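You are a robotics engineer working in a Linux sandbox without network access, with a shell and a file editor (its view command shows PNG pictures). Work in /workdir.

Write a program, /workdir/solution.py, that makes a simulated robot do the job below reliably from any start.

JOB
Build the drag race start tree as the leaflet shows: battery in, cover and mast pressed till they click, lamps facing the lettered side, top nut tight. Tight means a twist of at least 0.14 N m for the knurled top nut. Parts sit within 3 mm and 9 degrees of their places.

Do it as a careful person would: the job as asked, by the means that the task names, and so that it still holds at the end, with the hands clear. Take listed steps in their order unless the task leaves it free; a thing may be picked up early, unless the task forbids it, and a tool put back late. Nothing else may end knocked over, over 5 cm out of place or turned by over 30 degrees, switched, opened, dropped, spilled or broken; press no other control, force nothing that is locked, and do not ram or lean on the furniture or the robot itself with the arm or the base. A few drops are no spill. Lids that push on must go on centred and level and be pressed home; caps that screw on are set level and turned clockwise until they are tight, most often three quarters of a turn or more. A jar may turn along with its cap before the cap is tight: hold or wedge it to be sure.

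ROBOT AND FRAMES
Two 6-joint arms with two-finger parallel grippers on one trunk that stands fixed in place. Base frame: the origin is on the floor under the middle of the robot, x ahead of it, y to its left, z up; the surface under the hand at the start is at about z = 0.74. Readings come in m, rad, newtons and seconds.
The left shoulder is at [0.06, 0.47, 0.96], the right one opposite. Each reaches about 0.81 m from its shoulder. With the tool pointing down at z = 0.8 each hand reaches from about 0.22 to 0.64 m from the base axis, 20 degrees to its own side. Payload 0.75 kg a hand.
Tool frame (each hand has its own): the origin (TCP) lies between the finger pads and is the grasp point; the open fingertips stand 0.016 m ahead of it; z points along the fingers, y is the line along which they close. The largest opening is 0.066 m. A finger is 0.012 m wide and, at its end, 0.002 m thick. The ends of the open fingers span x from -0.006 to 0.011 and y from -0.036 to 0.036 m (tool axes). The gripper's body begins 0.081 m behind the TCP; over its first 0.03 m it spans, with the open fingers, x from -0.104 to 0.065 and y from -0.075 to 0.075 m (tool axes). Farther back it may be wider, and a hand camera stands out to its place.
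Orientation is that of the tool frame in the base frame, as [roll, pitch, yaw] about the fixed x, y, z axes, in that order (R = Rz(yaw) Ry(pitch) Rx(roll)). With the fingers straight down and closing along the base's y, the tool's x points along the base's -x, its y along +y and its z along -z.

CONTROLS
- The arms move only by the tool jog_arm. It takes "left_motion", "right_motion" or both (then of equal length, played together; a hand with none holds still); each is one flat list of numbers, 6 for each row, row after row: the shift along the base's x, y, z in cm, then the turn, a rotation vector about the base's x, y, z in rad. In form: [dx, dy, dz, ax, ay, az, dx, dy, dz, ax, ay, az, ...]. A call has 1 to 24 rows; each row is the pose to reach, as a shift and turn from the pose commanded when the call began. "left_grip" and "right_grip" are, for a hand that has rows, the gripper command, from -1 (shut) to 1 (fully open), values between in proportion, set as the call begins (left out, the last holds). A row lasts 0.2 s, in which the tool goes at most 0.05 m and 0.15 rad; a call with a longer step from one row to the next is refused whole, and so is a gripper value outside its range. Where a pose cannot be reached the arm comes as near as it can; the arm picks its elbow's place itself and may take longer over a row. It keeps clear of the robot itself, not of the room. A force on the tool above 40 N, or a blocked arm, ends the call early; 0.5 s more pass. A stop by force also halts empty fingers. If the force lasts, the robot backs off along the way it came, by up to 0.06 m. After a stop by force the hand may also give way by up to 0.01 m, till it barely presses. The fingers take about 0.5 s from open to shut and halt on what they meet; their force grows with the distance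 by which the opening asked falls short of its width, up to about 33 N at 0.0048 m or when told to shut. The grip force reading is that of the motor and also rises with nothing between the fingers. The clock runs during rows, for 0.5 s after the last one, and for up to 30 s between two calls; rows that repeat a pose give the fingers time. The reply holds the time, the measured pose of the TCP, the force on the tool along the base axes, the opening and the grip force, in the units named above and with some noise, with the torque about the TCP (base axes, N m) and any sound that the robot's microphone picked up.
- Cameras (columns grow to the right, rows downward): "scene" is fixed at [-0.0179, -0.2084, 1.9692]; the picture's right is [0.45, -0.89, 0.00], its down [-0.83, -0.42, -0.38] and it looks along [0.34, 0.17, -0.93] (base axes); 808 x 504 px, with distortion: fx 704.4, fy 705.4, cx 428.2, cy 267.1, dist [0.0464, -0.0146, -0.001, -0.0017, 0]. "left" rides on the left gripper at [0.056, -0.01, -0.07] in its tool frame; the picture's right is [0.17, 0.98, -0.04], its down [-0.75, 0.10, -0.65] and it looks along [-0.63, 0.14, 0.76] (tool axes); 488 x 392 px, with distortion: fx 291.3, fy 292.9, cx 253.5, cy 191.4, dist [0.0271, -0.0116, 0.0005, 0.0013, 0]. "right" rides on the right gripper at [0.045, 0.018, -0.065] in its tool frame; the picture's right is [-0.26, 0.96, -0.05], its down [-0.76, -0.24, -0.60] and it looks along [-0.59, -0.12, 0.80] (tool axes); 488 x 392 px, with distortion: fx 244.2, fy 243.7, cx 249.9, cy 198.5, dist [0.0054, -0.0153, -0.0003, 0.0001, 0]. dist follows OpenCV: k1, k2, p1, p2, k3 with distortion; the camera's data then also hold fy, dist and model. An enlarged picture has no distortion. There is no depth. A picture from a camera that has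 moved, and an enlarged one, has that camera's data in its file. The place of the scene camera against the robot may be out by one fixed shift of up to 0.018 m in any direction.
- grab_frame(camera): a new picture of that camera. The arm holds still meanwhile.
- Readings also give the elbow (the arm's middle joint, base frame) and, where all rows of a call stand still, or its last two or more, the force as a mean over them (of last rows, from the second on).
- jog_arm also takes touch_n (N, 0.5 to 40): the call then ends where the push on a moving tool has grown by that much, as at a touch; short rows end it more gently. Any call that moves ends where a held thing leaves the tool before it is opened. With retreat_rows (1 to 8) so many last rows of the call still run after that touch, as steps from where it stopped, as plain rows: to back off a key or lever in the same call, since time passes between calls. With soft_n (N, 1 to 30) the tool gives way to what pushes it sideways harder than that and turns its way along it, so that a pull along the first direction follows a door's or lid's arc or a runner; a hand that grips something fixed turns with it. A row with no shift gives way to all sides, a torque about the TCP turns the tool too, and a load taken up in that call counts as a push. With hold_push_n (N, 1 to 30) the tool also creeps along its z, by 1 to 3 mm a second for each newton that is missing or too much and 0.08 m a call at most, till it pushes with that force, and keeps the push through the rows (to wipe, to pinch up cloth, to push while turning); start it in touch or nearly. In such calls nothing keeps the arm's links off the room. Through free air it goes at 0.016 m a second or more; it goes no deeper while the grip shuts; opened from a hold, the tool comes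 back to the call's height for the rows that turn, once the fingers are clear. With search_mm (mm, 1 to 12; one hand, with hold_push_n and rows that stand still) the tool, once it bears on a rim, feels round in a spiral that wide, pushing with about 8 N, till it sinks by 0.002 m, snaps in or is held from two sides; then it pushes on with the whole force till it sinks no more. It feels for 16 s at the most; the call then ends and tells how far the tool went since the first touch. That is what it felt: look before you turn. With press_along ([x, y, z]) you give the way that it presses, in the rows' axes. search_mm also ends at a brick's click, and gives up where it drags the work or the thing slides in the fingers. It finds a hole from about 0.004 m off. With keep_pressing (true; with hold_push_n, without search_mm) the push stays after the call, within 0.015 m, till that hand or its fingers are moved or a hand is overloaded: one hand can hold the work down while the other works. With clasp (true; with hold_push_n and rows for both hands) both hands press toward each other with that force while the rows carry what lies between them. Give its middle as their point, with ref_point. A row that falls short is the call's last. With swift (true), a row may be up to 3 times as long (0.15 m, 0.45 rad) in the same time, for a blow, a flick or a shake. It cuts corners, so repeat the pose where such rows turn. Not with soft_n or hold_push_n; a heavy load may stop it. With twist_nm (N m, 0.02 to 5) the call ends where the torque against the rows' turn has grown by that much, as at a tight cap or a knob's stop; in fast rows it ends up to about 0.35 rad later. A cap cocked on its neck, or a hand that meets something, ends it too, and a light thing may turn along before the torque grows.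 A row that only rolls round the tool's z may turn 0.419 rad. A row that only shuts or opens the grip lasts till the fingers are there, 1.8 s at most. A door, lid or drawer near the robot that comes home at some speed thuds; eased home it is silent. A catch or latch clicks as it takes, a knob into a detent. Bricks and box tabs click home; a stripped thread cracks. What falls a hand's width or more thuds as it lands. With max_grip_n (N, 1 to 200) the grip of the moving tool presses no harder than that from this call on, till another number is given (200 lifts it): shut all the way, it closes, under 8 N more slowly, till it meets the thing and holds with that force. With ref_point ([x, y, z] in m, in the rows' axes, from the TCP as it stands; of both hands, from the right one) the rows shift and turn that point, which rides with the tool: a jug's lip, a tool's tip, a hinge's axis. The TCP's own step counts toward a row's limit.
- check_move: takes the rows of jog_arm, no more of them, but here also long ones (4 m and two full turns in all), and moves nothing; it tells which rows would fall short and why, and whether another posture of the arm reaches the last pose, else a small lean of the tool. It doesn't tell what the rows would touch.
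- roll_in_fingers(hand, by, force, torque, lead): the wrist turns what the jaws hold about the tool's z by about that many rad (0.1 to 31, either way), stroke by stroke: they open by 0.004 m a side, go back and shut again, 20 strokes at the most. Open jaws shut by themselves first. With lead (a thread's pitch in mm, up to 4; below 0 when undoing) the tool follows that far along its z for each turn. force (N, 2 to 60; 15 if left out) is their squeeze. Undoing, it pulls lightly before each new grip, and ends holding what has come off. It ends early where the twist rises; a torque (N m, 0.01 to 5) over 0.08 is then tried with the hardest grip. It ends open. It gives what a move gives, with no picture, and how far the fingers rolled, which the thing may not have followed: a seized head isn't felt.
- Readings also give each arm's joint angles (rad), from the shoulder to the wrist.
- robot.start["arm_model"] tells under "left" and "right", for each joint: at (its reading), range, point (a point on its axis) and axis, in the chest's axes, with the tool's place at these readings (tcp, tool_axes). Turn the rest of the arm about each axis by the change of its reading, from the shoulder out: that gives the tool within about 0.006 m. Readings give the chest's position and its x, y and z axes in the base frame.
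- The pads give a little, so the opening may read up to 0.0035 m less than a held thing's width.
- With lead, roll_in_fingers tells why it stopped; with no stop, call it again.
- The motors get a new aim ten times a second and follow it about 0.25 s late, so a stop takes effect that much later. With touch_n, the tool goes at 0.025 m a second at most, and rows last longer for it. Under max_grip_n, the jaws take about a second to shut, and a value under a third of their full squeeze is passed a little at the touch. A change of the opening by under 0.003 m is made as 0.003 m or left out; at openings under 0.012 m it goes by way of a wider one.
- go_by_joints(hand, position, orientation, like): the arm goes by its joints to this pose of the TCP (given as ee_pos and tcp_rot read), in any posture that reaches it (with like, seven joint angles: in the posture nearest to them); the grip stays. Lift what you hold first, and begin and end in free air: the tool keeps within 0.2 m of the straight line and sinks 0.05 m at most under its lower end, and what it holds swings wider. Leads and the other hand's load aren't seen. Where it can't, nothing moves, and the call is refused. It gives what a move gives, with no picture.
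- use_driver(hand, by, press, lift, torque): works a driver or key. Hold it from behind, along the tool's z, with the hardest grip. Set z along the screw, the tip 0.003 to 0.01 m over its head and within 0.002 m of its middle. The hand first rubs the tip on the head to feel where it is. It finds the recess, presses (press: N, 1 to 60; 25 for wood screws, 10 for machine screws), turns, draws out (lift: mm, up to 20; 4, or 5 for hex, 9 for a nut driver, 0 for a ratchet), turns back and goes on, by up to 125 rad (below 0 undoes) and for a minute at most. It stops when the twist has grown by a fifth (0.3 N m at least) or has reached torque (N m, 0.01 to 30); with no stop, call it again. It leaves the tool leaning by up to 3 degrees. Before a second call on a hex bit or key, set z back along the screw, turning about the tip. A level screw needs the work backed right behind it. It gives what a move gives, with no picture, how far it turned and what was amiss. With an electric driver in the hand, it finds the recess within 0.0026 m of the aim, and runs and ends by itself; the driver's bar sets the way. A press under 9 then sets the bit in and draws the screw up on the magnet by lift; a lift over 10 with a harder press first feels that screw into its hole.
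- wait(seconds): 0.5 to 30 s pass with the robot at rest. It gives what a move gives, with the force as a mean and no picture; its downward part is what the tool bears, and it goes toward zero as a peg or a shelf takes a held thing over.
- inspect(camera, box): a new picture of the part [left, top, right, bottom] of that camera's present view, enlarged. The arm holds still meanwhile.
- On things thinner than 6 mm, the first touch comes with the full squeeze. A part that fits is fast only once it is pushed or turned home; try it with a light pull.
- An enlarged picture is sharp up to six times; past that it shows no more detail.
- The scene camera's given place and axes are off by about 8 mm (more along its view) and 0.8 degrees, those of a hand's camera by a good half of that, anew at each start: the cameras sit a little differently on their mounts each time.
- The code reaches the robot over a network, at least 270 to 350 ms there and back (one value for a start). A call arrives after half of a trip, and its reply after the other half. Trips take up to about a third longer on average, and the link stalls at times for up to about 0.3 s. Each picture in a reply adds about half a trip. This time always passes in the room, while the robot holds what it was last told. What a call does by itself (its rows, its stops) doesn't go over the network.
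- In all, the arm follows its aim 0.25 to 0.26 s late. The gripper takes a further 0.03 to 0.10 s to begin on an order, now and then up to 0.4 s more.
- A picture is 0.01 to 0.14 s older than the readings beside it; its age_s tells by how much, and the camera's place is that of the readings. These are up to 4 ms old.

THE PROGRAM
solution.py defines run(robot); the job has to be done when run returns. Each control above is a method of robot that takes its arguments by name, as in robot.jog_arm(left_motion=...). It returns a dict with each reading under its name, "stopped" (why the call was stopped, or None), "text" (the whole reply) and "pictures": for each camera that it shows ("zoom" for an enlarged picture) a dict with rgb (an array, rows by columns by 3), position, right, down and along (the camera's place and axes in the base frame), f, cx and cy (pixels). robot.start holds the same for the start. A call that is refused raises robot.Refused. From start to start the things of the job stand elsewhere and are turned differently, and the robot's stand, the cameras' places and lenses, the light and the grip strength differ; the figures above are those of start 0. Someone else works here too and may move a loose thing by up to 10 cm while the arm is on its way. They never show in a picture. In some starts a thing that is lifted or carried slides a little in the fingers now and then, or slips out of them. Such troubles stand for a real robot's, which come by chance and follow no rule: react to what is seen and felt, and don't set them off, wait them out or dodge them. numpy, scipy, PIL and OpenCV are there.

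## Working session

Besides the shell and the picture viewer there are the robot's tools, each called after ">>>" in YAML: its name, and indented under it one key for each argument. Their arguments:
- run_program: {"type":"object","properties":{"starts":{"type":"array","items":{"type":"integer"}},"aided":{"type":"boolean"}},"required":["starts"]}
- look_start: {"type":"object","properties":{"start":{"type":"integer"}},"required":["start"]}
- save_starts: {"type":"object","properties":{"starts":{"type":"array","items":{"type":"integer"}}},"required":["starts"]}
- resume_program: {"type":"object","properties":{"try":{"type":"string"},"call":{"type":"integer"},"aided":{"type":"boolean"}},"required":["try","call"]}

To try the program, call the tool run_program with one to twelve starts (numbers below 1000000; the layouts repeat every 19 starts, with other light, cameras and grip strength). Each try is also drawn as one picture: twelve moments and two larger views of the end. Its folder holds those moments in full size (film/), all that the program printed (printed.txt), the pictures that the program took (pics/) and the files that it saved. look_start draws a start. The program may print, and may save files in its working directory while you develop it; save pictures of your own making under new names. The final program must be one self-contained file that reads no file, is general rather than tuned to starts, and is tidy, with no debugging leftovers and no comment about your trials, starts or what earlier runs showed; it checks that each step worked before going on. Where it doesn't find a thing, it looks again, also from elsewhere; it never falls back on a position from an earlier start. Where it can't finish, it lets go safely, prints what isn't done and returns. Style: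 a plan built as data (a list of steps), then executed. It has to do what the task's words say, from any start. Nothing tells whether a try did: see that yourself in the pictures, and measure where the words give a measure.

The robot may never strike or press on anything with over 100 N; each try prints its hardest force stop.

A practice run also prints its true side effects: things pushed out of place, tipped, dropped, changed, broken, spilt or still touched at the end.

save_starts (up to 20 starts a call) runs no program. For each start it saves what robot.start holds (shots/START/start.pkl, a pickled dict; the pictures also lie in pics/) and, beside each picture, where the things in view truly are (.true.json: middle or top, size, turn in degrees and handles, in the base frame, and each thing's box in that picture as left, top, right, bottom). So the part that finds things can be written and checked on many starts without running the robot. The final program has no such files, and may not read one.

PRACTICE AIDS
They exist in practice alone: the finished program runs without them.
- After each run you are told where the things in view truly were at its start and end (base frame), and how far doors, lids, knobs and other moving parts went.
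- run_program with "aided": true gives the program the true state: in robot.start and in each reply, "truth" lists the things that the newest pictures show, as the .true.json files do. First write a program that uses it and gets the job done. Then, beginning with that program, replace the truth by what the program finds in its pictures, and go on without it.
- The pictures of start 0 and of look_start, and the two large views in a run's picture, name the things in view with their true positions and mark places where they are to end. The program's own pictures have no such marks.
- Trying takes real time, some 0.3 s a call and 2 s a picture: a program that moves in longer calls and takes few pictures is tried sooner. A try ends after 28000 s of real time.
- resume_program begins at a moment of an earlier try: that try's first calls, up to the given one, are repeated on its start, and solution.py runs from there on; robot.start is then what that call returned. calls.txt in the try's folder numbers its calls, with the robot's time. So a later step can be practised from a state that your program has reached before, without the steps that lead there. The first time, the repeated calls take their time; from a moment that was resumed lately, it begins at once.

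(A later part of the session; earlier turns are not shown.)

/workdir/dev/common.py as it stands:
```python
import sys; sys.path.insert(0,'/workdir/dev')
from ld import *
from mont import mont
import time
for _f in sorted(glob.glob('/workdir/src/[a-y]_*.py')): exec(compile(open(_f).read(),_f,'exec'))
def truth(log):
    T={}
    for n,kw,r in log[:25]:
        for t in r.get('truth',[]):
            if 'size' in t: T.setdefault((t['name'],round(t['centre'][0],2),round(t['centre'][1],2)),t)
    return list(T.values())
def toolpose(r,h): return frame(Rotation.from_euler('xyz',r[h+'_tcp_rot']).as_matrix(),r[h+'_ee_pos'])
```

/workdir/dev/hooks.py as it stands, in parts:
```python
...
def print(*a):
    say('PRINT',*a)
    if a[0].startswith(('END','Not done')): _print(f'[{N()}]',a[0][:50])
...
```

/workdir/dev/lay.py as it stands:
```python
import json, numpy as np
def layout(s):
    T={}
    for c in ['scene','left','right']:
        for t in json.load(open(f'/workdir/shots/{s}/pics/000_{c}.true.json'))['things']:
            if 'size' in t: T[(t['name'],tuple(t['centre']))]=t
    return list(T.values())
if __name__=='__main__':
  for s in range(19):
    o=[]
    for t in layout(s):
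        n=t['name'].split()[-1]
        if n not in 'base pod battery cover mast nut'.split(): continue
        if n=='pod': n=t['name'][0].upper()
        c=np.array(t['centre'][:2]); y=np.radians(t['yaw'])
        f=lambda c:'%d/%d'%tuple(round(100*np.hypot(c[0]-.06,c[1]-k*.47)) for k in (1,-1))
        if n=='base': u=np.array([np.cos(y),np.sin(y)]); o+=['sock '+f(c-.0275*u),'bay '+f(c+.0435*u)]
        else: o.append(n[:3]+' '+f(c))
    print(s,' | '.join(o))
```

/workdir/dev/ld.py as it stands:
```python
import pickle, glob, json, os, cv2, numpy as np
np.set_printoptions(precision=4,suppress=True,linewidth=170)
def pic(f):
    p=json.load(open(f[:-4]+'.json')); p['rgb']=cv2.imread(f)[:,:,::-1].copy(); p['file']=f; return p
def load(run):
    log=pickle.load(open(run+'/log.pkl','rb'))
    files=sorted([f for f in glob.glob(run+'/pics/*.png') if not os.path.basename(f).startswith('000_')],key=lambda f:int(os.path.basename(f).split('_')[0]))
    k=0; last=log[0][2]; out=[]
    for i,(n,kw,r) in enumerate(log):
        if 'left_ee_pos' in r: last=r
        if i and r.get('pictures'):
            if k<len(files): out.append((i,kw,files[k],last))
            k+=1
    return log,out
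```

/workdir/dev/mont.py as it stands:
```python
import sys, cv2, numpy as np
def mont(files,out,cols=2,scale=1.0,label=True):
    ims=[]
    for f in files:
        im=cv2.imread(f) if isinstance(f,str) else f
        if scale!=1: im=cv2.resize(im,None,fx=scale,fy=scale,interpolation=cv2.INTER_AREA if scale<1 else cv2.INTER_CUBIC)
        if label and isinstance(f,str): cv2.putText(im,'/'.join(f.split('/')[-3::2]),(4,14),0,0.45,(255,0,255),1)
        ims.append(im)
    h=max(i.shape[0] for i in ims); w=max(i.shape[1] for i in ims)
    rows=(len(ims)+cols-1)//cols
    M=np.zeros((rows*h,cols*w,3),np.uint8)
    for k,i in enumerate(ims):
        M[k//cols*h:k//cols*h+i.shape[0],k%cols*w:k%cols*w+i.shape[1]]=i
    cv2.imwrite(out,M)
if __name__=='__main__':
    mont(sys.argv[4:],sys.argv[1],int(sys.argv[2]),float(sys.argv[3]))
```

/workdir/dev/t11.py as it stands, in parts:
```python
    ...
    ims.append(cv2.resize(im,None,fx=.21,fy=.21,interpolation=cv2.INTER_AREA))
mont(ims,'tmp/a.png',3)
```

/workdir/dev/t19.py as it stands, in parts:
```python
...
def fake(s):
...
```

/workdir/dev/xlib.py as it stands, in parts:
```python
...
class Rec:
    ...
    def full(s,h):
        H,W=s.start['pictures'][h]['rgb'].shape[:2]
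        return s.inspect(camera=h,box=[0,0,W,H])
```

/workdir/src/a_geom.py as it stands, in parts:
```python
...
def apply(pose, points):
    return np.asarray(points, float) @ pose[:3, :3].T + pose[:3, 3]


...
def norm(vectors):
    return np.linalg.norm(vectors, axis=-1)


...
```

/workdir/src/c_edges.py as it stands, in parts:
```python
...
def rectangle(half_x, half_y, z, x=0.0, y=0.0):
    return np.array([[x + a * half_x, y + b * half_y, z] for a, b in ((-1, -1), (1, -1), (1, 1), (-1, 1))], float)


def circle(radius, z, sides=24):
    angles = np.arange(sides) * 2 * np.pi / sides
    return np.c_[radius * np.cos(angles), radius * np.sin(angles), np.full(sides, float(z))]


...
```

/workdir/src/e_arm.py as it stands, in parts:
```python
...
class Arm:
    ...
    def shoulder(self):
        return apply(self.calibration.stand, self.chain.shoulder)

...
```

```bash
cd /workdir && cat src/h_build.py src/i_run.py
```

```text
# ---------------------------------------------------------------- the work

FIRM_TWIST, TIGHT_TWIST = 0.2, 0.16      # N m on the nut: aimed at, and the least that is taken for tight


class Builder:
    """Carries out the steps. Each can be begun anew after a Trouble, from whatever state that left."""

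    def __init__(self, robot, parts):
        self.link = Link(robot)
        self.arms = [Arm(self.link, name) for name in ("left", "right")]
        self.bench = Bench(self.link, self.arms, parts)
        self.planner = Planner(self.bench)
        self.arm = None        # the arm that is out over the mat
        self.move = None       # the move that is under way
        self.twin = np.eye(4)  # the seat, in the base's frame, that the held part is bound for
        self.touch_up = np.zeros(3)
        self.misses = 0        # how often the held part has failed to go in
        self.moments = []      # the wrist's torque readings while it turns the nut; most are its own friction
        self.surveyed = False

    # ---- getting about and looking

    @staticmethod
    def parked(arm):
        side = np.sign(arm.chain.shoulder[1])
        return arm.chain.joints(frame(about_z(1.4 * side) @ DOWN, (0.1, 0.75 * side, 1.03)))

    def use(self, arm):
        """Only one arm at a time is out over the mat."""
        if self.arm not in (None, arm):
            self.travel(self.arm.calibration.tool(self.parked(self.arm)))
        self.arm = arm

    def travel(self, goal, width=None):
        self.arm.follow(self.planner.path(self.arm, goal), width)

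    def look_round(self, arm):
        """Look over the mat with a hand's camera, till the arm is calibrated and nothing is missing."""
        bench = self.bench
        for pose in self.planner.lookouts(arm):
            if len(arm.calibration.samples) < 3 or bench.missing():
                self.use(arm)
                self.travel(pose)
                view = bench.look(arm)
                if bench.missing():
                    bench.find(bench.overview([view]), bench.missing(), any_face=self.move is not None)

    def search(self):
        if self.bench.held is None:
            self.use(None)
        self.bench.review(self.bench.overview())
        for arm in self.arms if self.bench.held is None else [self.arm]:
            self.look_round(arm)

    def close_look(self, *points):
        return [self.bench.look(self.arm), self.arm.picture(np.vstack(points))]

    def locate(self, part, views):
        if not self.bench.refit(self.arm, part, views):
            self.bench.forget(part)
            raise Trouble(f"the {part.name} is not where it was")

    # ---- taking and setting down

    def pick(self, move):
        arm, part, planned = move.arm, move.part, move.part.pose
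        self.move = move
        self.use(arm)
        self.travel(shift(z=hover_height(part)) @ planned @ move.grasp, move.opening)
        self.locate(part, [self.bench.look(arm)])
        if part.pose is None or norm(gap(planned, part.pose) / (0.008, 0.008, 0.008, 0.2, 0.2, 0.2)) > 1:
            raise Trouble(f"the {part.name} lies otherwise than it seemed")
        tool = part.pose @ move.grasp
        arm.glide(shift(z=22 * MM) @ tool)
        arm.home_in(shift(z=16 * MM) @ tool, within=0.8 * MM)
        arm.sink_to(tool[2, 3])
        arm.grip(0, rows=3)
        if not -4 * MM < arm.width - move.width < 3 * MM:
            raise Trouble(f"the fingers did not close on the {part.name}")
        arm.load = shift(*apply(inverse(arm.pose), apply(tool, TIP)) * (1, 0, 1) - TIP) @ inverse(move.hold)
        self.bench.held = part
        arm.glide(shift(z=30 * MM) @ arm.pose, 4 * MM)

    def let_go(self, pose, rise):
        """Open the fingers on a part that has come to lie at this pose, and draw the hand off upward."""
        arm = self.arm
        arm.press(0 * UP)
        arm.grip(self.move.opening, rows=2)
        self.bench.held, self.move.part.pose = None, pose
        arm.glide(shift(z=rise) @ arm.pose, 6 * MM)

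    def carry(self, move):
        """Take a part to another place on the mat."""
        arm, part = move.arm, move.part
        if self.bench.held is not part:
            self.pick(move)
        self.travel(shift(z=HOVER) @ move.goal @ inverse(arm.load))
        self.bench.refit_held(arm, [self.bench.look(arm)])
        arm.glide(shift(z=8 * MM) @ move.goal @ inverse(arm.load))
        arm.lower((arm.pose @ arm.load)[2, 3] - move.goal[2, 3] + 3 * MM)
        self.let_go(move.goal, hover_height(part))
        self.locate(part, [self.bench.look(arm)])

    def put_aside(self):
        pass

    def ferry(self, part):
        move = self.planner.ferrying(part)
        if move is None:
            raise Trouble(f"no way was found to bring the {part.name} within reach")
        self.carry(move)

    def fetch(self, part):
        """Take the part in a grasp with which it can be fitted."""
        for _ in range(3):
            if self.bench.held is part:
                return
            move = self.planner.fitting(part)
            if move is not None:
                self.twin = inverse(self.bench.base.pose) @ move.goal
                return self.pick(move)
            self.ferry(part)
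        raise Trouble(f"the {part.name} cannot be grasped")

    # ---- putting parts in

    def over_seat(self, height):
        return shift(*self.touch_up + height * UP) @ self.bench.base.pose @ self.twin

    @property
    def height(self):
        """Of the held part over its seat."""
        return (self.arm.pose @ self.arm.load)[2, 3] - self.over_seat(0)[2, 3]

    def measure(self, part):
        """Find the held part and the place where it goes in from the same pictures."""
        arm, bench = self.arm, self.bench
        self.travel(self.planner.viewpoint(arm, self.over_seat(part.entry + LEAD_IN) @ inverse(arm.load)))
        views = self.close_look(apply(arm.pose @ arm.load, np.minimum(part.corners, 0.04)),
                                apply(bench.base.pose, bench.mouth(part).rows[:, :3]))
        bench.refit_held(arm, views)
        self.locate(bench.base, views)
        self.touch_up = bench.mouth_error(arm, part, views)

    def line_up(self, pose):
        arm = self.arm
        arm.glide(shift(z=6 * MM) @ pose @ inverse(arm.load), 5 * MM)
        arm.home_in(pose @ inverse(arm.load), arm.load[:3, 3])

    def work_down(self, height):
        """Lower the held part to this height, rocking it where it catches; False if it stays caught."""
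        arm = self.arm
        arm.lower(self.height - height + 1.5 * MM)
        for sideways in (1.0, 1.8):
            if self.height > height + 1.5 * MM:
                arm.press(*circle(sideways, -4, 8), -3 * UP, point=arm.load[:3, 3])
        return self.height < height + 1.5 * MM

    def straight_in(self, part):
        depth = min(part.entry - MM, 6 * MM if part.kind is NUT else 21 * MM)
        self.line_up(self.over_seat(part.entry + 3 * MM))
        return all(map(self.work_down, np.linspace(part.entry, part.entry - depth, 2 + int(depth / (8 * MM)))[1:]))

    def corner_first(self, part):
        """Hook one corner of the cover over the rim, draw it against the rim's corner, and lay the cover down."""
        arm = self.arm
        out = about_z(self.misses * QUARTER) @ (1, 1, 0)
        corner = out * (part.corners.max(0) - 3 * MM)
        lean = shift(*corner) @ frame(turn((-0.06 * out[1], 0.1 * out[0], 0))) @ shift(*-corner)
        self.line_up(self.over_seat(20 * MM) @ shift(*1.6 * MM * out) @ lean)
        arm.sink_to((self.over_seat(2.6 * MM) @ lean @ inverse(arm.load))[2, 3])
        arm.glide(arm.pose @ arm.load @ inverse(lean) @ shift(*-4.5 * MM * out) @ lean @ inverse(arm.load), MM, touching=True)
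        arm.lower(3 * MM, MM)
        arm.glide(self.over_seat(-MM) @ shift(*-MM * out) @ inverse(arm.load), MM, touching=True)
        return self.height < 2.8 * MM

    def back_out(self, part):
        self.misses += 1
        self.arm.press(0 * UP)
        self.arm.glide(shift(z=part.entry + LEAD_IN - self.height) @ self.arm.pose, 3 * MM)

    def insert(self, part):
        """Take the part and lower it into its place, aiming a little wider after each miss."""
        self.fetch(part)
        way_in = self.corner_first if part.kind is COVER else self.straight_in
        for _ in range(3):
            self.measure(part)
            self.touch_up += about_z(2.4 * self.misses) @ (0.4 * MM * np.sqrt(self.misses % 12), 0, 0)
            if way_in(part):
                return
            self.back_out(part)
        raise Trouble(f"the {part.name} did not go in")

    def check_seat(self, part):
        """Let go of a part that has gone in, and see that it sits where it should."""
        arm, bench = self.arm, self.bench
        self.let_go(bench.base.pose @ part.seat, max(hover_height(part), part.entry - part.release))
        part.seated = True
        views = self.close_look(apply(part.pose, part.corners))
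        bench.refit(arm, bench.base, views)
        error = bench.seat_error(arm, part, views)
        if error is None or norm(error[:3]) > 2.5 * MM or norm(error[3:]) > 0.09:
            part.seated = False
            part.pose = None if error is None else nudged(part.pose, error)
            raise Trouble(f"the {part.name} does not sit in its place")
        self.misses = self.link.clicks = 0

    # ---- the nut

    def wind_back(self, part):
        """Let go of the nut, turn the wrist back, and take hold again with the wrist's axis on the stud."""
        arm, bench = self.arm, self.bench
        bench.held, part.pose = None, self.over_seat(self.height)
        arm.press(0 * UP)
        arm.grip(self.move.width + 20 * MM, rows=2)
        arm.follow(arm.arc(arm.q, np.r_[arm.q[:5], arm.chain.limits[5, 0] + 0.2]))
        views = self.close_look(apply(bench.base.pose, bench.mouth(part).rows[:, :3]))
        self.locate(bench.base, views)
        self.touch_up = bench.mouth_error(arm, part, views)
        height = bench.height_on_mast(arm, part, views, self.over_seat(0), np.arange(0, 8, 2) * MM)
        if height is None:
            raise Trouble("the nut is not on the stud")
        part.pose = self.over_seat(height)
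        arm.home_in(frame(about_z(yaw_of(arm.pose @ frame(DOWN))) @ DOWN, apply(part.pose, (TIP[2] + 5 * MM) * UP)))
        arm.grip(0, rows=3)
        bench.held, arm.load = part, inverse(arm.pose) @ part.pose

    def turn_nut(self):
        """One stroke of the wrist, bearing down so that the base stays put; gives the twist at which it ended."""
        arm, twists = self.arm, [0.0, 0.0]
        while arm.q[5] < arm.chain.limits[5, 1] - 0.4 and min(twists[-2:]) < FIRM_TWIST:
            if len(twists) == 2 or arm.reading("ft_force")[2] < 7:
                arm.press(-9 * UP)
            arm.roll(0.3 if twists[-1] < 0.08 else 0.06)
            self.moments.append(arm.reading("moment")[2])
            twists.append(self.moments[-1] - np.median(self.moments[:60]))
            if min(twists[-15:]) > 0.08:
                return np.mean(twists[-8:])
        return min(twists[-2:])

    # ---- after a mishap

    def recover(self, part):
        """Set right what a Trouble may have left, and find what the next try needs."""
        arm, bench = self.arm, self.bench
        if bench.held is not None:
            arm.grip(0, rows=2)
            if arm.width < self.move.width - 6 * MM:
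                bench.held.pose, bench.held = None, None
        if arm is not None and self.move is not None and bench.held is None:
            arm.grip(max(self.move.opening, arm.width + 4 * MM), rows=2)
        if bench.held not in (None, part):
            self.carry(self.move)
        needed = [bench.base, bench.mast, part] if part else bench.parts if self.surveyed else []
        if set(needed) & set(bench.missing()):
            self.search()
        for lost in set(needed) & set(bench.missing()):
            raise Trouble(f"the {lost.name} was not found")

    def finish(self):
        """Set down what is still in the hand, and take the hands clear."""
        if self.bench.held is not None:
            self.put_aside()
        self.use(None)

    # ---- the steps

    def survey(self, _):
        if self.arm is None:
            for arm in self.arms:
                arm.follow(arm.arc(arm.q, self.parked(arm)))
            self.bench.find(self.bench.find_mat(), self.bench.parts)
        for arm in self.arms:
            self.look_round(arm)
        self.surveyed = True

    def make_room(self, _):
        """Bring the base within easy reach, and take aside what the tree would shut in."""
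        planner = self.planner
        planner.choose_site()
        if planner.site is not None:
            for part in planner.in_the_way():
                self.ferry(part)
            move = planner.moving_base()
            planner.site = None
            self.carry(move)
        for part in self.bench.standing(self.bench.base, self.bench.block, self.bench.mast):
            if planner.shut_in(part):
                self.ferry(part)

    def lay_in(self, part):
        self.insert(part)
        self.arm.lower(self.height - part.release + 2 * MM, 5 * MM)
        if not part.release:
            self.arm.press(-6 * UP)
        self.check_seat(part)

    def click_in(self, part):
        self.insert(part)
        for force in (10, 18, 25, 31, 35):
            if not self.link.clicks:
                self.arm.press(-force * UP)
        if not self.link.clicks:
            self.back_out(part)
            raise Trouble(f"the {part.name} did not click")
        self.check_seat(part)

    def screw_on(self, part):
        self.insert(part)
        for _ in range(12):
            if self.turn_nut() > TIGHT_TWIST:
                return self.check_seat(part)
            self.wind_back(part)
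        raise Trouble("the nut does not get tight")

# ---------------------------------------------------------------- the plan

LAMPS = ("red", "green", "amber", "amber", "amber", "white")     # from the foot of the mast up
TREE_TOP = PLATE_TOP + MAST_TOP
TRIES = 6


@dataclass
class Step:
    task: str
    action: Callable
    part: Part = None


def make_plan():
    return [
        Step("find the parts", Builder.survey),
        Step("bring the base within reach", Builder.make_room),
        Step("lay the battery in its bay", Builder.lay_in, Part("battery", BATTERY, "blue", (BAY_X, 0, PLATE_TOP), BAY_TOP)),
        Step("press the cover on till it clicks", Builder.click_in, Part("cover", COVER, None, (BAY_X, 0, PLATE_TOP), BAY_TOP)),
        Step("press the mast in till it clicks", Builder.click_in, Part("mast", MAST, None, (SOCKET_X, 0, PLATE_TOP), SOCKET_TOP)),
        *(Step(f"slide on lamp pod {level + 1} ({tint})", Builder.lay_in,
               Part(f"{tint} pod", POD, tint, (SOCKET_X, 0, SOCKET_TOP + level * POD_HEIGHT), TREE_TOP))
          for level, tint in enumerate(LAMPS)),
        Step("screw the top nut tight", Builder.screw_on,
             Part("nut", NUT, "amber", (SOCKET_X, 0, SOCKET_TOP + len(LAMPS) * POD_HEIGHT), TREE_TOP)),
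    ]


def carry_out(builder, step):
    for _ in range(TRIES):
        try:
            builder.recover(step.part)
            step.action(builder, step.part)
            return True
        except Trouble as trouble:
            print(f"{step.task}: {trouble}")
    return False


def run(robot):
    plan = make_plan()
    builder = Builder(robot, [step.part for step in plan if step.part])
    for index, step in enumerate(plan):
        if not carry_out(builder, step):
            print("Not done: " + "; ".join(step.task for step in plan[index:]))
            break
    try:
        builder.finish()
    except Trouble as trouble:
        print(f"The hands may not be clear: {trouble}")
```

```bash
cd /workdir && cat dev/hooks.py dev/build.sh dev/tr dev/tq dev/rs.py; cat dev/e1.py; ls runs | tail -20
```

```text
# ---------------- dev hooks (not in the final program)
import pickle as _pk, time as _time, os as _os, traceback as _tb, copy as _copy
np.set_printoptions(precision=2,suppress=True,linewidth=170)
_R=[None]; _B=[None]; _ST={}; _OUT=[None]; _print=print; _SUM=[]
RESUME=globals().get('RESUME')
def _state():
    b=_B[0]; P=b.bench.parts
    def enc(v):
        if isinstance(v,Part): return ('@part',P.index(v))
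        if isinstance(v,Arm): return ('@arm',b.arms.index(v))
        if isinstance(v,Move): return ('@move',{k:enc(x) for k,x in v.__dict__.items()})
        if isinstance(v,Kind): return ('@kind',[p.kind for p in P].index(v))
        if isinstance(v,list): return [enc(x) for x in v]
        if isinstance(v,tuple): return tuple(enc(x) for x in v)
        return v.copy() if isinstance(v,np.ndarray) and v.size<700 else v
    return [{k:enc(v) for k,v in o.__dict__.items() if not isinstance(v,(Link,Bench,Planner,Chain,Calibration,Shape,_Rec)) and k not in('start','readings','twins','corners','boxes')} for o in _objs(b)]
def _objs(b): return [b,b.link,b.bench,b.planner,*b.arms,*[a.calibration for a in b.arms],*b.bench.parts]
def _restore(b,st):
    P=list(b.bench.parts); A=list(b.arms)
    def dec(v):
        if isinstance(v,tuple) and len(v)==2 and isinstance(v[0],str) and v[0][:1]=='@':
            return P[v[1]] if v[0]=='@part' else A[v[1]] if v[0]=='@arm' else P[v[1]].kind if v[0]=='@kind' else Move(**{k:dec(x) for k,x in v[1].items()})
        if isinstance(v,list): return [dec(x) for x in v]
        if isinstance(v,tuple): return tuple(dec(x) for x in v)
        return v
    for o,d in zip(_objs(b),st): o.__dict__.update({k:dec(v) for k,v in d.items()})
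    for p in P: p.resize(p.scale)
class _Rec:
    def __init__(s,robot):
        s.robot=robot; s.log=[]; s.start=robot.start; s.Refused=robot.Refused; s.n0=0; s.add('start',{},robot.start); s.truth=[]
    def add(s,name,kw,r):
        q={k:v for k,v in r.items() if k!='pictures'}
        q['pictures']={c:{k:v for k,v in p.items() if k!='rgb'} for c,p in r.get('pictures',{}).items()}
        s.log.append((name,kw,q))
    def __getattr__(s,name):
        def f(**kw):
            if _B[0] and hasattr(_B[0],'move'): _ST.setdefault(N(),_state())
            r=getattr(s.robot,name)(**kw); s.add(name,kw,r)
            if name=='inspect' and r.get('truth'): s.truth=r['truth']
            if name!='inspect':
                ex=[l for l in r['text'].split('\n') if not l.startswith(('time:','left_','right_','chest ','left joints allow','right joints allow'))]
                if ex or r['stopped']: say(f'   !{name}:',r['stopped'],'|',' / '.join(ex)[:400])
            return r
        return f
def N(): return len(_R[0].log)-1+_R[0].n0
def say(*a): _print(f'[{N()}]',*a,file=_OUT[0],flush=True)
def print(*a):
    say('PRINT',*a)
    if a[0].startswith(('END','Not done')): _print(f'[{N()}]',a[0][:50])
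def mmr(g): return np.round(np.r_[g[:3]*1000,np.degrees(g[3:])],1)
def draw(view,items,name):
    im=view.rgb[:,:,::-1].copy()
    for (sh,pose,bl),col in zip(items,((255,0,255),(255,255,0),(0,255,0))):
        pts=apply(pose,sh.seen(view.eye,pose,bl)[:,:3]); pts=pts[view.shows(pts)]
        for p in view.project(pts): cv2.circle(im,tuple(np.round(p*16).astype(int).tolist()),11,col,-1,cv2.LINE_AA,4)
    cv2.imwrite(f'dbg_{N():04d}_{name}.jpg',im,[cv2.IMWRITE_JPEG_QUALITY,90])
def _wrap(cls,name,after=None,before=None):
    if not hasattr(cls,name): return
    old=getattr(cls,name)
    def f(self,*a,**k):
        c=before(self,*a,**k) if before else None
        r=old(self,*a,**k)
        if after: after(self,r,c,*a,**k)
        return r
    setattr(cls,name,f)
_fit=fit; _F=[]
def fit(*a,**k):
    r=_fit(*a,**k); _F.append((r,a[0],a[1])); del _F[:-12]; return r
def _fs(): return ' '.join('%.2f/%d'%(r.share,r.count) for r,_,_ in _F)
def _dr(name):
    if _F:
        r,S,sh=max(_F,key=lambda e:e[0].share); draw(S[-1][0],[(sh,r.pose,S[-1][1])],name.replace(' ','_'))
def _pre(x): _F.clear(); return x
def _desc(m): return None if m is None else '%s %s w%d tilt%d%s cost%.1f'%(m.part.name,m.arm.name,m.width*1000/m.part.scale,round(np.degrees(np.pi-tilt_of(m.grasp))),'L' if (m.grasp!=m.hold).any() else '',m.cost)
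_wrap(Calibration,'learn',before=lambda s,q,t:say('    learn',mmr(gap(s.tool(q),t)),'unc %.1f'%(s.uncertainty(q)*1000)))
_wrap(Bench,'refit',lambda s,r,c,arm,p,*a,**k:(say('  refit',p.name,r,_fs(),mmr(gap(c,p.pose)) if p.pose is not None else None),_dr('refit_'+p.name)),lambda s,arm,p,*a,**k:_pre(p.pose))
_wrap(Bench,'refit_held',lambda s,r,c,arm,*a:(say('  held',s.held.name,_fs(),mmr(gap(c,arm.load))),_dr('held')),lambda s,arm,*a:_pre(arm.load))
_wrap(Bench,'mouth_error',lambda s,r,c,*a:(say('  mouth',_fs(),np.round(r*1000,1)),_dr('mouth')),lambda s,*a:_pre(s.base.pose))
_wrap(Bench,'seat_error',lambda s,r,c,arm,p,*a:(say('  SEAT',p.name,_fs(),None if r is None else mmr(r)),_dr('seat')),lambda s,*a:_pre(0))
_wrap(Bench,'height_on_mast',lambda s,r,c,arm,p,*a:(say('  ONMAST',p.name,_fs(),None if r is None else round(r*1000,1)),_dr('onmast')),lambda s,*a:_pre(0))
_wrap(Bench,'calibrate_camera',lambda s,r,c,arm:say('  mount',arm.name,_fs(),mmr(gap(c,arm.mount))),lambda s,arm:_pre(arm.mount))
_wrap(Bench,'_candidates',lambda s,r,c,v,p,*a:say('  cand',p.name,' '.join('%.2f/%d'%(x.share,x.count) for x in r)))
_wrap(Bench,'find',lambda s,r,c,v,*a,**k:(say('find: missing',[p.name for p in s.missing()],'scale %.3f'%s.base.scale),draw(v,[(sum((p.shape.placed(p.pose) for p in s.standing()),Shape()),np.eye(4),())],'find')))
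_wrap(Builder,'pick',lambda s,r,c,m:say('picked w %.1f'%(m.arm.width*1000)),lambda s,m:say('PICK',_desc(m)))
_wrap(Builder,'carry',before=lambda s,m:say('CARRY',m.part.name,mmr(gap(m.part.pose,m.goal))))
_wrap(Builder,'turn_nut',lambda s,r,c:say('  TWIST %.2f'%r,'idle %.2f'%np.median(s.moments[:60] or [0]),np.array(s.moments[max(c,len(s.moments)-12):]) if r>0.08 else ''),lambda s:len(s.moments))
_wrap(Builder,'search',before=lambda s,*a:say('SEARCH'))
_IN=[0]
def _hb(s,*a,**k): _IN[0]=1; _F.clear(); return N()
def _ha(s,r,c,goal,point=TIP,*a,**k): _IN[0]=0; say('  home_in',N()-c,'calls',mmr(gap(goal@shift(*point),s.pose@shift(*point))))
_wrap(Arm,'home_in',_ha,_hb)
def _sl(s,r,c,*a,**k):
    b=_B[0]
    if not _IN[0] and b.bench.held is not None and hasattr(b,'twin') and b.bench.base.pose is not None:
        g=gap(b.over_seat(0),s.pose@s.load)
        if norm(g[:2])<0.02: say('    ',c,mmr(g),'F',s.reading('ft_force'),'w %.1f'%(s.width*1000))
_wrap(Arm,'glide',lambda s,r,c,*a,**k:_sl(s,r,'glide') if k.get('touching') else None)
_wrap(Arm,'lower',_sl,lambda s,*a,**k:'lower')
_wrap(Arm,'press',_sl,lambda s,f,*a,**k:'WIGGLE' if a else 'press %d'%-f[2])
_wrap(Builder,'__init__',before=lambda s,*a:_B.__setitem__(0,s))
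_co=carry_out
def carry_out(b,step):
    say('=====',step.task,'t=%.0f'%b.link.readings['time']); _ST[N()]=_state(); return _co(b,step)
_run=run
def run(robot):
    _OUT[0]=open('trace.txt','w'); _R[0]=R=_Rec(robot); t0=_time.time()
    try:
        if RESUME:
            d,R.n0=RESUME; R.start=_pk.load(open(f'/workdir/runs/{d}/start.pkl','rb')); plan=make_plan()
            b=Builder(R,[s.part for s in plan if s.part]); _restore(b,_pk.load(open(f'/workdir/runs/{d}/states.pkl','rb'))[R.n0])
            L=_pk.load(open(f'/workdir/runs/{d}/log.pkl','rb')); b.link.readings=robot.start if 'left_ee_pos' in robot.start else [r for _,_,r in L[:R.n0+1] if 'left_ee_pos' in r][-1]
            experiment(b,plan)
        else: _run(R)
    except Exception: say(_tb.format_exc()); raise
    finally:
        print('END real %.0f s cpu %.0f s'%(_time.time()-t0,_time.process_time()),'pics',sum(n=='inspect' for n,_,_ in R.log))
        _pk.dump(R.log,open('log.pkl','wb')); _pk.dump(_ST,open('states.pkl','wb')); _pk.dump(R.start,open('start.pkl','wb'))
#!/bin/bash
# build.sh [extra files...] : concatenate sources, extras, and dev hooks
cd /workdir; cat src/[a-y]_*.py "$@" dev/hooks.py > solution.py; python3 -c "import ast;ast.parse(open('solution.py').read())"
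#!/bin/bash
# tr [run dir] : compact trace
d=${1:-$(ls -dt /workdir/runs/* | head -1)}; [ -d "$d" ] || d=/workdir/runs/$d; sed 's/  */ /g; s/\[ /[/g; s/ \]/]/g' $d/trace.txt
#!/bin/bash
# tq run from to : part of a trace
/workdir/dev/tr $1 | awk -F'[][]' -v a=$2 -v b=$3 '$2>=a && $2<=b' | grep -v -e 'press 0' -e '!jog_arm: stopped' | sed 's/; the commanded pose.*//; s/(the readings are.*//' | cut -c1-150
# offline: restore the builder's state at a call of a run
exec(open('/workdir/dev/common.py').read()); _src=open('/workdir/dev/hooks.py').read(); exec(_src[:_src.index('class _Rec')]); exec(_src[_src.index('def mmr'):_src.index('def draw')])
class _Fake:
    def __init__(s,st): s.start=st
def at(run,n):
    run='/workdir/runs/'+run; plan=make_plan(); b=Builder(_Fake(pickle.load(open(run+'/start.pkl','rb'))),[s.part for s in plan if s.part])
    ST=pickle.load(open(run+'/states.pkl','rb')); L=pickle.load(open(run+'/log.pkl','rb')); n0=min(ST)
    _restore(b,ST[min(n,max(ST))]); b.link.readings=[r for _,_,r in L[:n-n0+1] if 'left_ee_pos' in r][-1]
    return b,plan
def view_at(run,n,b=None):
    b=b or at(run,n)[0]; run='/workdir/runs/'+run
    L=pickle.load(open(run+'/log.pkl','rb')); n0=min(pickle.load(open(run+'/states.pkl','rb')))
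    files=sorted(glob.glob(run+'/pics/*zoom.png'),key=lambda f:int(os.path.basename(f).split('_')[0]))
    idx=[i+n0 for i,(c,_,_) in enumerate(L) if c=='inspect']; files=files[-len(idx):]
    v=View(pic(files[idx.index(n)])); cam=L[n-n0][1]['camera']
    v.pose=b.bench.scene if cam=='scene' else b.arm.pose@b.arm.mount
    return v
def over(v,items,zoom=1,crop=None):
    im=cv2.resize(v.rgb[:,:,::-1],None,fx=zoom,fy=zoom,interpolation=cv2.INTER_CUBIC)
    for pts,col in zip(items,((255,0,255),(255,255,0),(0,255,0))):
        for p in (v.project(pts[v.shows(pts)])+0.5)*zoom-0.5: cv2.circle(im,tuple(np.round(p*16).astype(int).tolist()),14,col,-1,cv2.LINE_AA,4)
    if crop is not None:
        c=((v.project(items[0].mean(0))+0.5)*zoom).astype(int); im=im[max(c[1]-crop,0):c[1]+crop,max(c[0]-crop,0):c[0]+crop]
    return im
RESUME=('012_start1',97)
def experiment(b,plan):
    arm=b.arm; bench=b.bench; part=bench.held
    for k in range(8):
        arm.press(0*UP)
        arm.glide(shift(z=0.024-b.height)@arm.pose,3*MM)
        b.measure(part); b.misses=k
        off=circle(0.8*MM,0,8)[(3*k)%8]*(k>3); b.touch_up+=off
        say('RESULT',k,b.corner_first(part),off*1000)
        if b.link.clicks: break
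010_start10
012_start1
013_start1
014_start1
015_start1
016_start1
017_start1
018_start1
019_start1
020_start1
021_start1
022_start1
023_start1
024_start1
025_start0
025_start2
025_start3
025_start4
025_start5
025_start6
```

```bash
cd /workdir && dev/tq 025_start6 0 60 | head -80; cat dev/t19.py; cat dev/common.py
```

```text
[0] ===== find the parts t=0
[11] cand red pod 0.90/323 0.90/318 0.84/328 0.91/276 0.89/285 0.82/305
[11] cand red pod 0.89/323 0.90/318 0.84/328 0.89/285 0.91/276 0.82/305
[11] cand base 0.82/519
[11] cand cover 0.96/359
[11] cand mast holder 0.52/142
[11] cand battery 0.92/188
[11] cand nut 0.90/75
[11] cand mast 0.57/277
[11] find: missing [] scale 0.929
[17] mount left 0.96/232 [5.7 -5.6 -11.2 -0.4 -0.1 -0.1]
[31] mount right 0.97/232 [-0.2 -1.6 -5.3 0.6 -0.5 -0.2]
[32] learn [0.2 28.2 3.3 -2.6 0. 2.9] unc 27.6
[34] learn [-1.7 -0.1 1.1 -0.3 0.2 0.2] unc 4.2
[37] learn [2.1 -1. 1.3 0.1 0. -0.1] unc 2.7
[37] ===== bring the base within reach t=95
[37] ===== lay the battery in its bay t=95
[37] PRINT lay the battery in its bay: no way was found to bring the battery within reach
[37] PRINT lay the battery in its bay: no way was found to bring the battery within reach
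[37] PRINT lay the battery in its bay: no way was found to bring the battery within reach
[37] PRINT lay the battery in its bay: no way was found to bring the battery within reach
[37] PRINT lay the battery in its bay: no way was found to bring the battery within reach
[37] PRINT lay the battery in its bay: no way was found to bring the battery within reach
[37] PRINT Not done: lay the battery in its bay; press the cover on till it clicks; press the mast in till it clicks; slide on lamp pod 1 (red); slide
[39] PRINT END real 124 s cpu 36 s pics 19
exec(open('dev/common.py').read())
from lay import layout
np.set_printoptions(precision=2,suppress=True)
class Fake: pass
def fake(s):
    r=Fake(); r.start=pickle.load(open(f'shots/{s}/start.pkl','rb'))
    link=Link(r); arms=[Arm(link,'left'),Arm(link,'right')]
    T=PLATE_TOP+MAST_TOP
    P=[Part('battery',BATTERY,'blue',(BAY_X,0,PLATE_TOP),BAY_TOP),Part('cover',COVER,None,(BAY_X,0,PLATE_TOP),BAY_TOP),Part('mast',MAST,None,(SOCKET_X,0,PLATE_TOP),SOCKET_TOP)]
    P+=[Part(f'{c}',POD,c,(SOCKET_X,0,SOCKET_TOP+i*POD_HEIGHT),T) for i,c in enumerate('red green amber amber amber white'.split())]
    P+=[Part('nut',NUT,'amber',(SOCKET_X,0,SOCKET_TOP+6*POD_HEIGHT),T)]
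    bench=Bench(link,arms,P); L=layout(s)
    for s2 in range(100,120):
        if s2%19==s%19: L+=[t for t in layout(s2) if all(norm(np.array(t['centre'][:2])-u['centre'][:2])>0.01 for u in L)]
    mast=next(t for t in L if 'mast' in t['name']); base=next(t for t in L if 'base' in t['name'])
    stand=upright((0,0,-base['foot_top_z'][0]),-np.radians(mast['yaw']+90)); bench._set_stand(stand)
    for p in bench.parts:
        p.resize(base['size'][0]/0.1404)
        t=mast if p is bench.block else next(t for t in L if t['name'].endswith(p.name) or t['name'].startswith(p.name+' lamp'))
        if p is not bench.block: L.remove(t)
        p.pose=stand@upright(t['centre'],np.radians(t['yaw'])); p.pose[2,3]=0.005*(p is bench.mast)
        if p.kind is POD: p.pose=p.pose@shift(y=0.0035)
    m=bench.mast.place[:2]; bench.low=m+(-.2124,-.1016); bench.high=m+(.0816,.4424); return bench
def desc(m):
    if m is None: return 'NONE'
    return '%s%d/%d%s'%(m.arm.name[0],m.width*1000/m.part.scale,round(np.degrees(np.pi-tilt_of(m.grasp))),'L' if (m.grasp!=m.hold).any() else '')
if __name__=='__main__':
  for s in map(int,sys.argv[1:]):
    t0=time.time(); bench=fake(s); pl=Planner(bench); pl.choose_site(); o=[]; t1=time.time()
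    def ferry(p):
        m=pl.ferrying(p); o.append('F:'+p.name+' '+desc(m))
        if m: p.pose=m.goal
    if pl.site is not None:
        for p in pl.in_the_way(): ferry(p)
        m=pl.moving_base(); g=gap(bench.base.pose,pl.site); o.append('BASE %dmm %ddeg '%(norm(g[:3])*1000,np.degrees(g[5]))+desc(m)); bench.put_base(pl.site); pl.site=None
    for p in bench.parts[2:]:
        if p.kind is not MAST and pl.fitting(p) is None: ferry(p)
    o.append('||')
    for p in bench.parts[2:]:
        o.append(desc(pl.fitting(p))); p.seated=True; bench.put_base(bench.base.pose)
    print(s,'%.0f+%.0fs'%(t1-t0,time.time()-t1),'r=%.2f'%norm((bench.mast.place-bench.arms[1].shoulder)[:2]),' '.join(o),flush=True)
import sys; sys.path.insert(0,'/workdir/dev')
from ld import *
from mont import mont
import time
for _f in sorted(glob.glob('/workdir/src/[a-y]_*.py')): exec(compile(open(_f).read(),_f,'exec'))
def truth(log):
    T={}
    for n,kw,r in log[:25]:
        for t in r.get('truth',[]):
            if 'size' in t: T.setdefault((t['name'],round(t['centre'][0],2),round(t['centre'][1],2)),t)
    return list(T.values())
def toolpose(r,h): return frame(Rotation.from_euler('xyz',r[h+'_tcp_rot']).as_matrix(),r[h+'_ee_pos'])
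```

```bash
cd /workdir && ls shots | head -50; ls shots/100 shots/100/pics; ls runs/025_start6 | head -30; ls tmp | head -50
```

```text
0
1
10
100
101
102
103
104
105
106
107
108
109
11
110
111
112
113
114
115
116
117
118
119
12
13
14
15
16
17
18
19
2
3
4
5
6
7
8
9
shots/100:
pics
start.pkl

shots/100/pics:
000_left.json
000_left.png
000_left.true.json
000_right.json
000_right.png
000_right.true.json
000_scene.json
000_scene.png
000_scene.true.json
calls.txt
dbg_0011_find.jpg
film
film.png
log.pkl
pics
printed.txt
solution.py
start.pkl
states.pkl
trace.txt
a.png
a.txt
b.png
b.txt
m.png
o.jpg
ov0.png
ov1.png
ov2.png
ov3.png
scales.json
scene1.pkl
scenes.pkl
```

```bash
cd /workdir && cat > dev/t30.py <<'EOF'
exec(open('dev/t19.py').read().split("if __name__")[0])
def plot(bench,extra=(),title=''):
    S=700; W,H=520,300
    im=np.full((H,W,3),255,np.uint8)
    def px(p): return (int(W/2-(p[1]+0.02)*S),int(H-(p[0]-0.25)*S))
    lo,hi=bench.low,bench.high
    cv2.rectangle(im,px(lo),px(hi),(200,230,200),-1)
    for a in bench.arms:
        for r in (0.55,0.62,0.68): cv2.circle(im,px(a.shoulder),int(r*S),(200,150,150) if a.name=='left' else (150,150,200),1,cv2.LINE_AA)
    col={'red':(0,0,255),'green':(0,160,0),'amber':(0,160,255),'blue':(255,0,0),'white':(150,150,150),None:(0,0,0)}
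    for p,pose,th in [(p,p.pose,2) for p in bench.parts]+[(p,q,1) for p,q in extra]:
        if pose is None: continue
        for b in p.boxes:
            c=apply(pose,[[b[0,0],b[0,1],0],[b[1,0],b[0,1],0],[b[1,0],b[1,1],0],[b[0,0],b[1,1],0]])
            cv2.polylines(im,[np.array([px(q) for q in c])],True,col[p.tint],th,cv2.LINE_AA)
    cv2.putText(im,title,(5,20),0,0.6,(0,0,0),2); cv2.rectangle(im,(0,0),(W-1,H-1),(0,0,0))
    return im
def sheet(ims,name,cols=4):
    while len(ims)%cols: ims.append(0*ims[0]+255)
    cv2.imwrite(name,np.vstack([np.hstack(ims[i:i+cols]) for i in range(0,len(ims),cols)]))
if __name__=='__main__':
    ims=[]
    for s in range(19):
        b=fake(s); so=apply(b.base.pose,b.mast.seat[:3,3]); ba=apply(b.base.pose,b.parts[2].seat[:3,3])
        d=lambda p:'/'.join('%.2f'%norm((p-a.shoulder)[:2]) for a in b.arms)
        print(s,'socket',d(so),'bay',d(ba),'mast',d(b.mast.place),'sh z %.3f'%b.arms[0].shoulder[2])
        ims.append(plot(b,title=str(s)))
    sheet(ims,'tmp/a.png'); c=b.arms[0].chain; print(c.upper,c.fore,c.hand,c.limits)
EOF
OMP_NUM_THREADS=1 python3 dev/t30.py
```

```text
0 socket 0.69/0.49 bay 0.73/0.43 mast 0.75/0.59 sh z 0.220
1 socket 0.81/0.46 bay 0.77/0.51 mast 0.90/0.39 sh z 0.211
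2 socket 0.64/0.65 bay 0.67/0.60 mast 0.75/0.48 sh z 0.211
3 socket 0.64/0.63 bay 0.71/0.59 mast 0.83/0.53 sh z 0.227
4 socket 0.49/0.81 bay 0.54/0.76 mast 0.69/0.56 sh z 0.211
5 socket 0.69/0.46 bay 0.73/0.51 mast 0.84/0.46 sh z 0.220
6 socket 0.80/0.39 bay 0.79/0.46 mast 0.91/0.38 sh z 0.216
7 socket 0.85/0.43 bay 0.80/0.49 mast 0.90/0.34 sh z 0.223
8 socket 0.62/0.65 bay 0.67/0.59 mast 0.79/0.48 sh z 0.212
9 socket 0.50/0.88 bay 0.57/0.89 mast 0.70/0.59 sh z 0.210
10 socket 0.63/0.62 bay 0.67/0.68 mast 0.84/0.57 sh z 0.216
11 socket 0.66/0.66 bay 0.71/0.61 mast 0.81/0.54 sh z 0.223
12 socket 0.86/0.26 bay 0.90/0.32 mast 0.89/0.40 sh z 0.217
13 socket 0.65/0.59 bay 0.68/0.52 mast 0.82/0.43 sh z 0.227
14 socket 0.69/0.55 bay 0.74/0.50 mast 0.79/0.45 sh z 0.222
15 socket 0.67/0.68 bay 0.71/0.62 mast 0.79/0.58 sh z 0.215
16 socket 0.74/0.43 bay 0.78/0.48 mast 0.83/0.41 sh z 0.221
17 socket 0.60/0.67 bay 0.62/0.60 mast 0.77/0.45 sh z 0.220
18 socket 0.61/0.60 bay 0.65/0.65 mast 0.73/0.55 sh z 0.223
0.30582253023608313 0.29997856590096567 0.1997499937421776 [[-3.05  3.05]
 [-1.62  1.42]
 [-0.16  2.91]
 [-3.05  3.05]
 [-1.83  2.2 ]
 [-3.06  3.05]]
```

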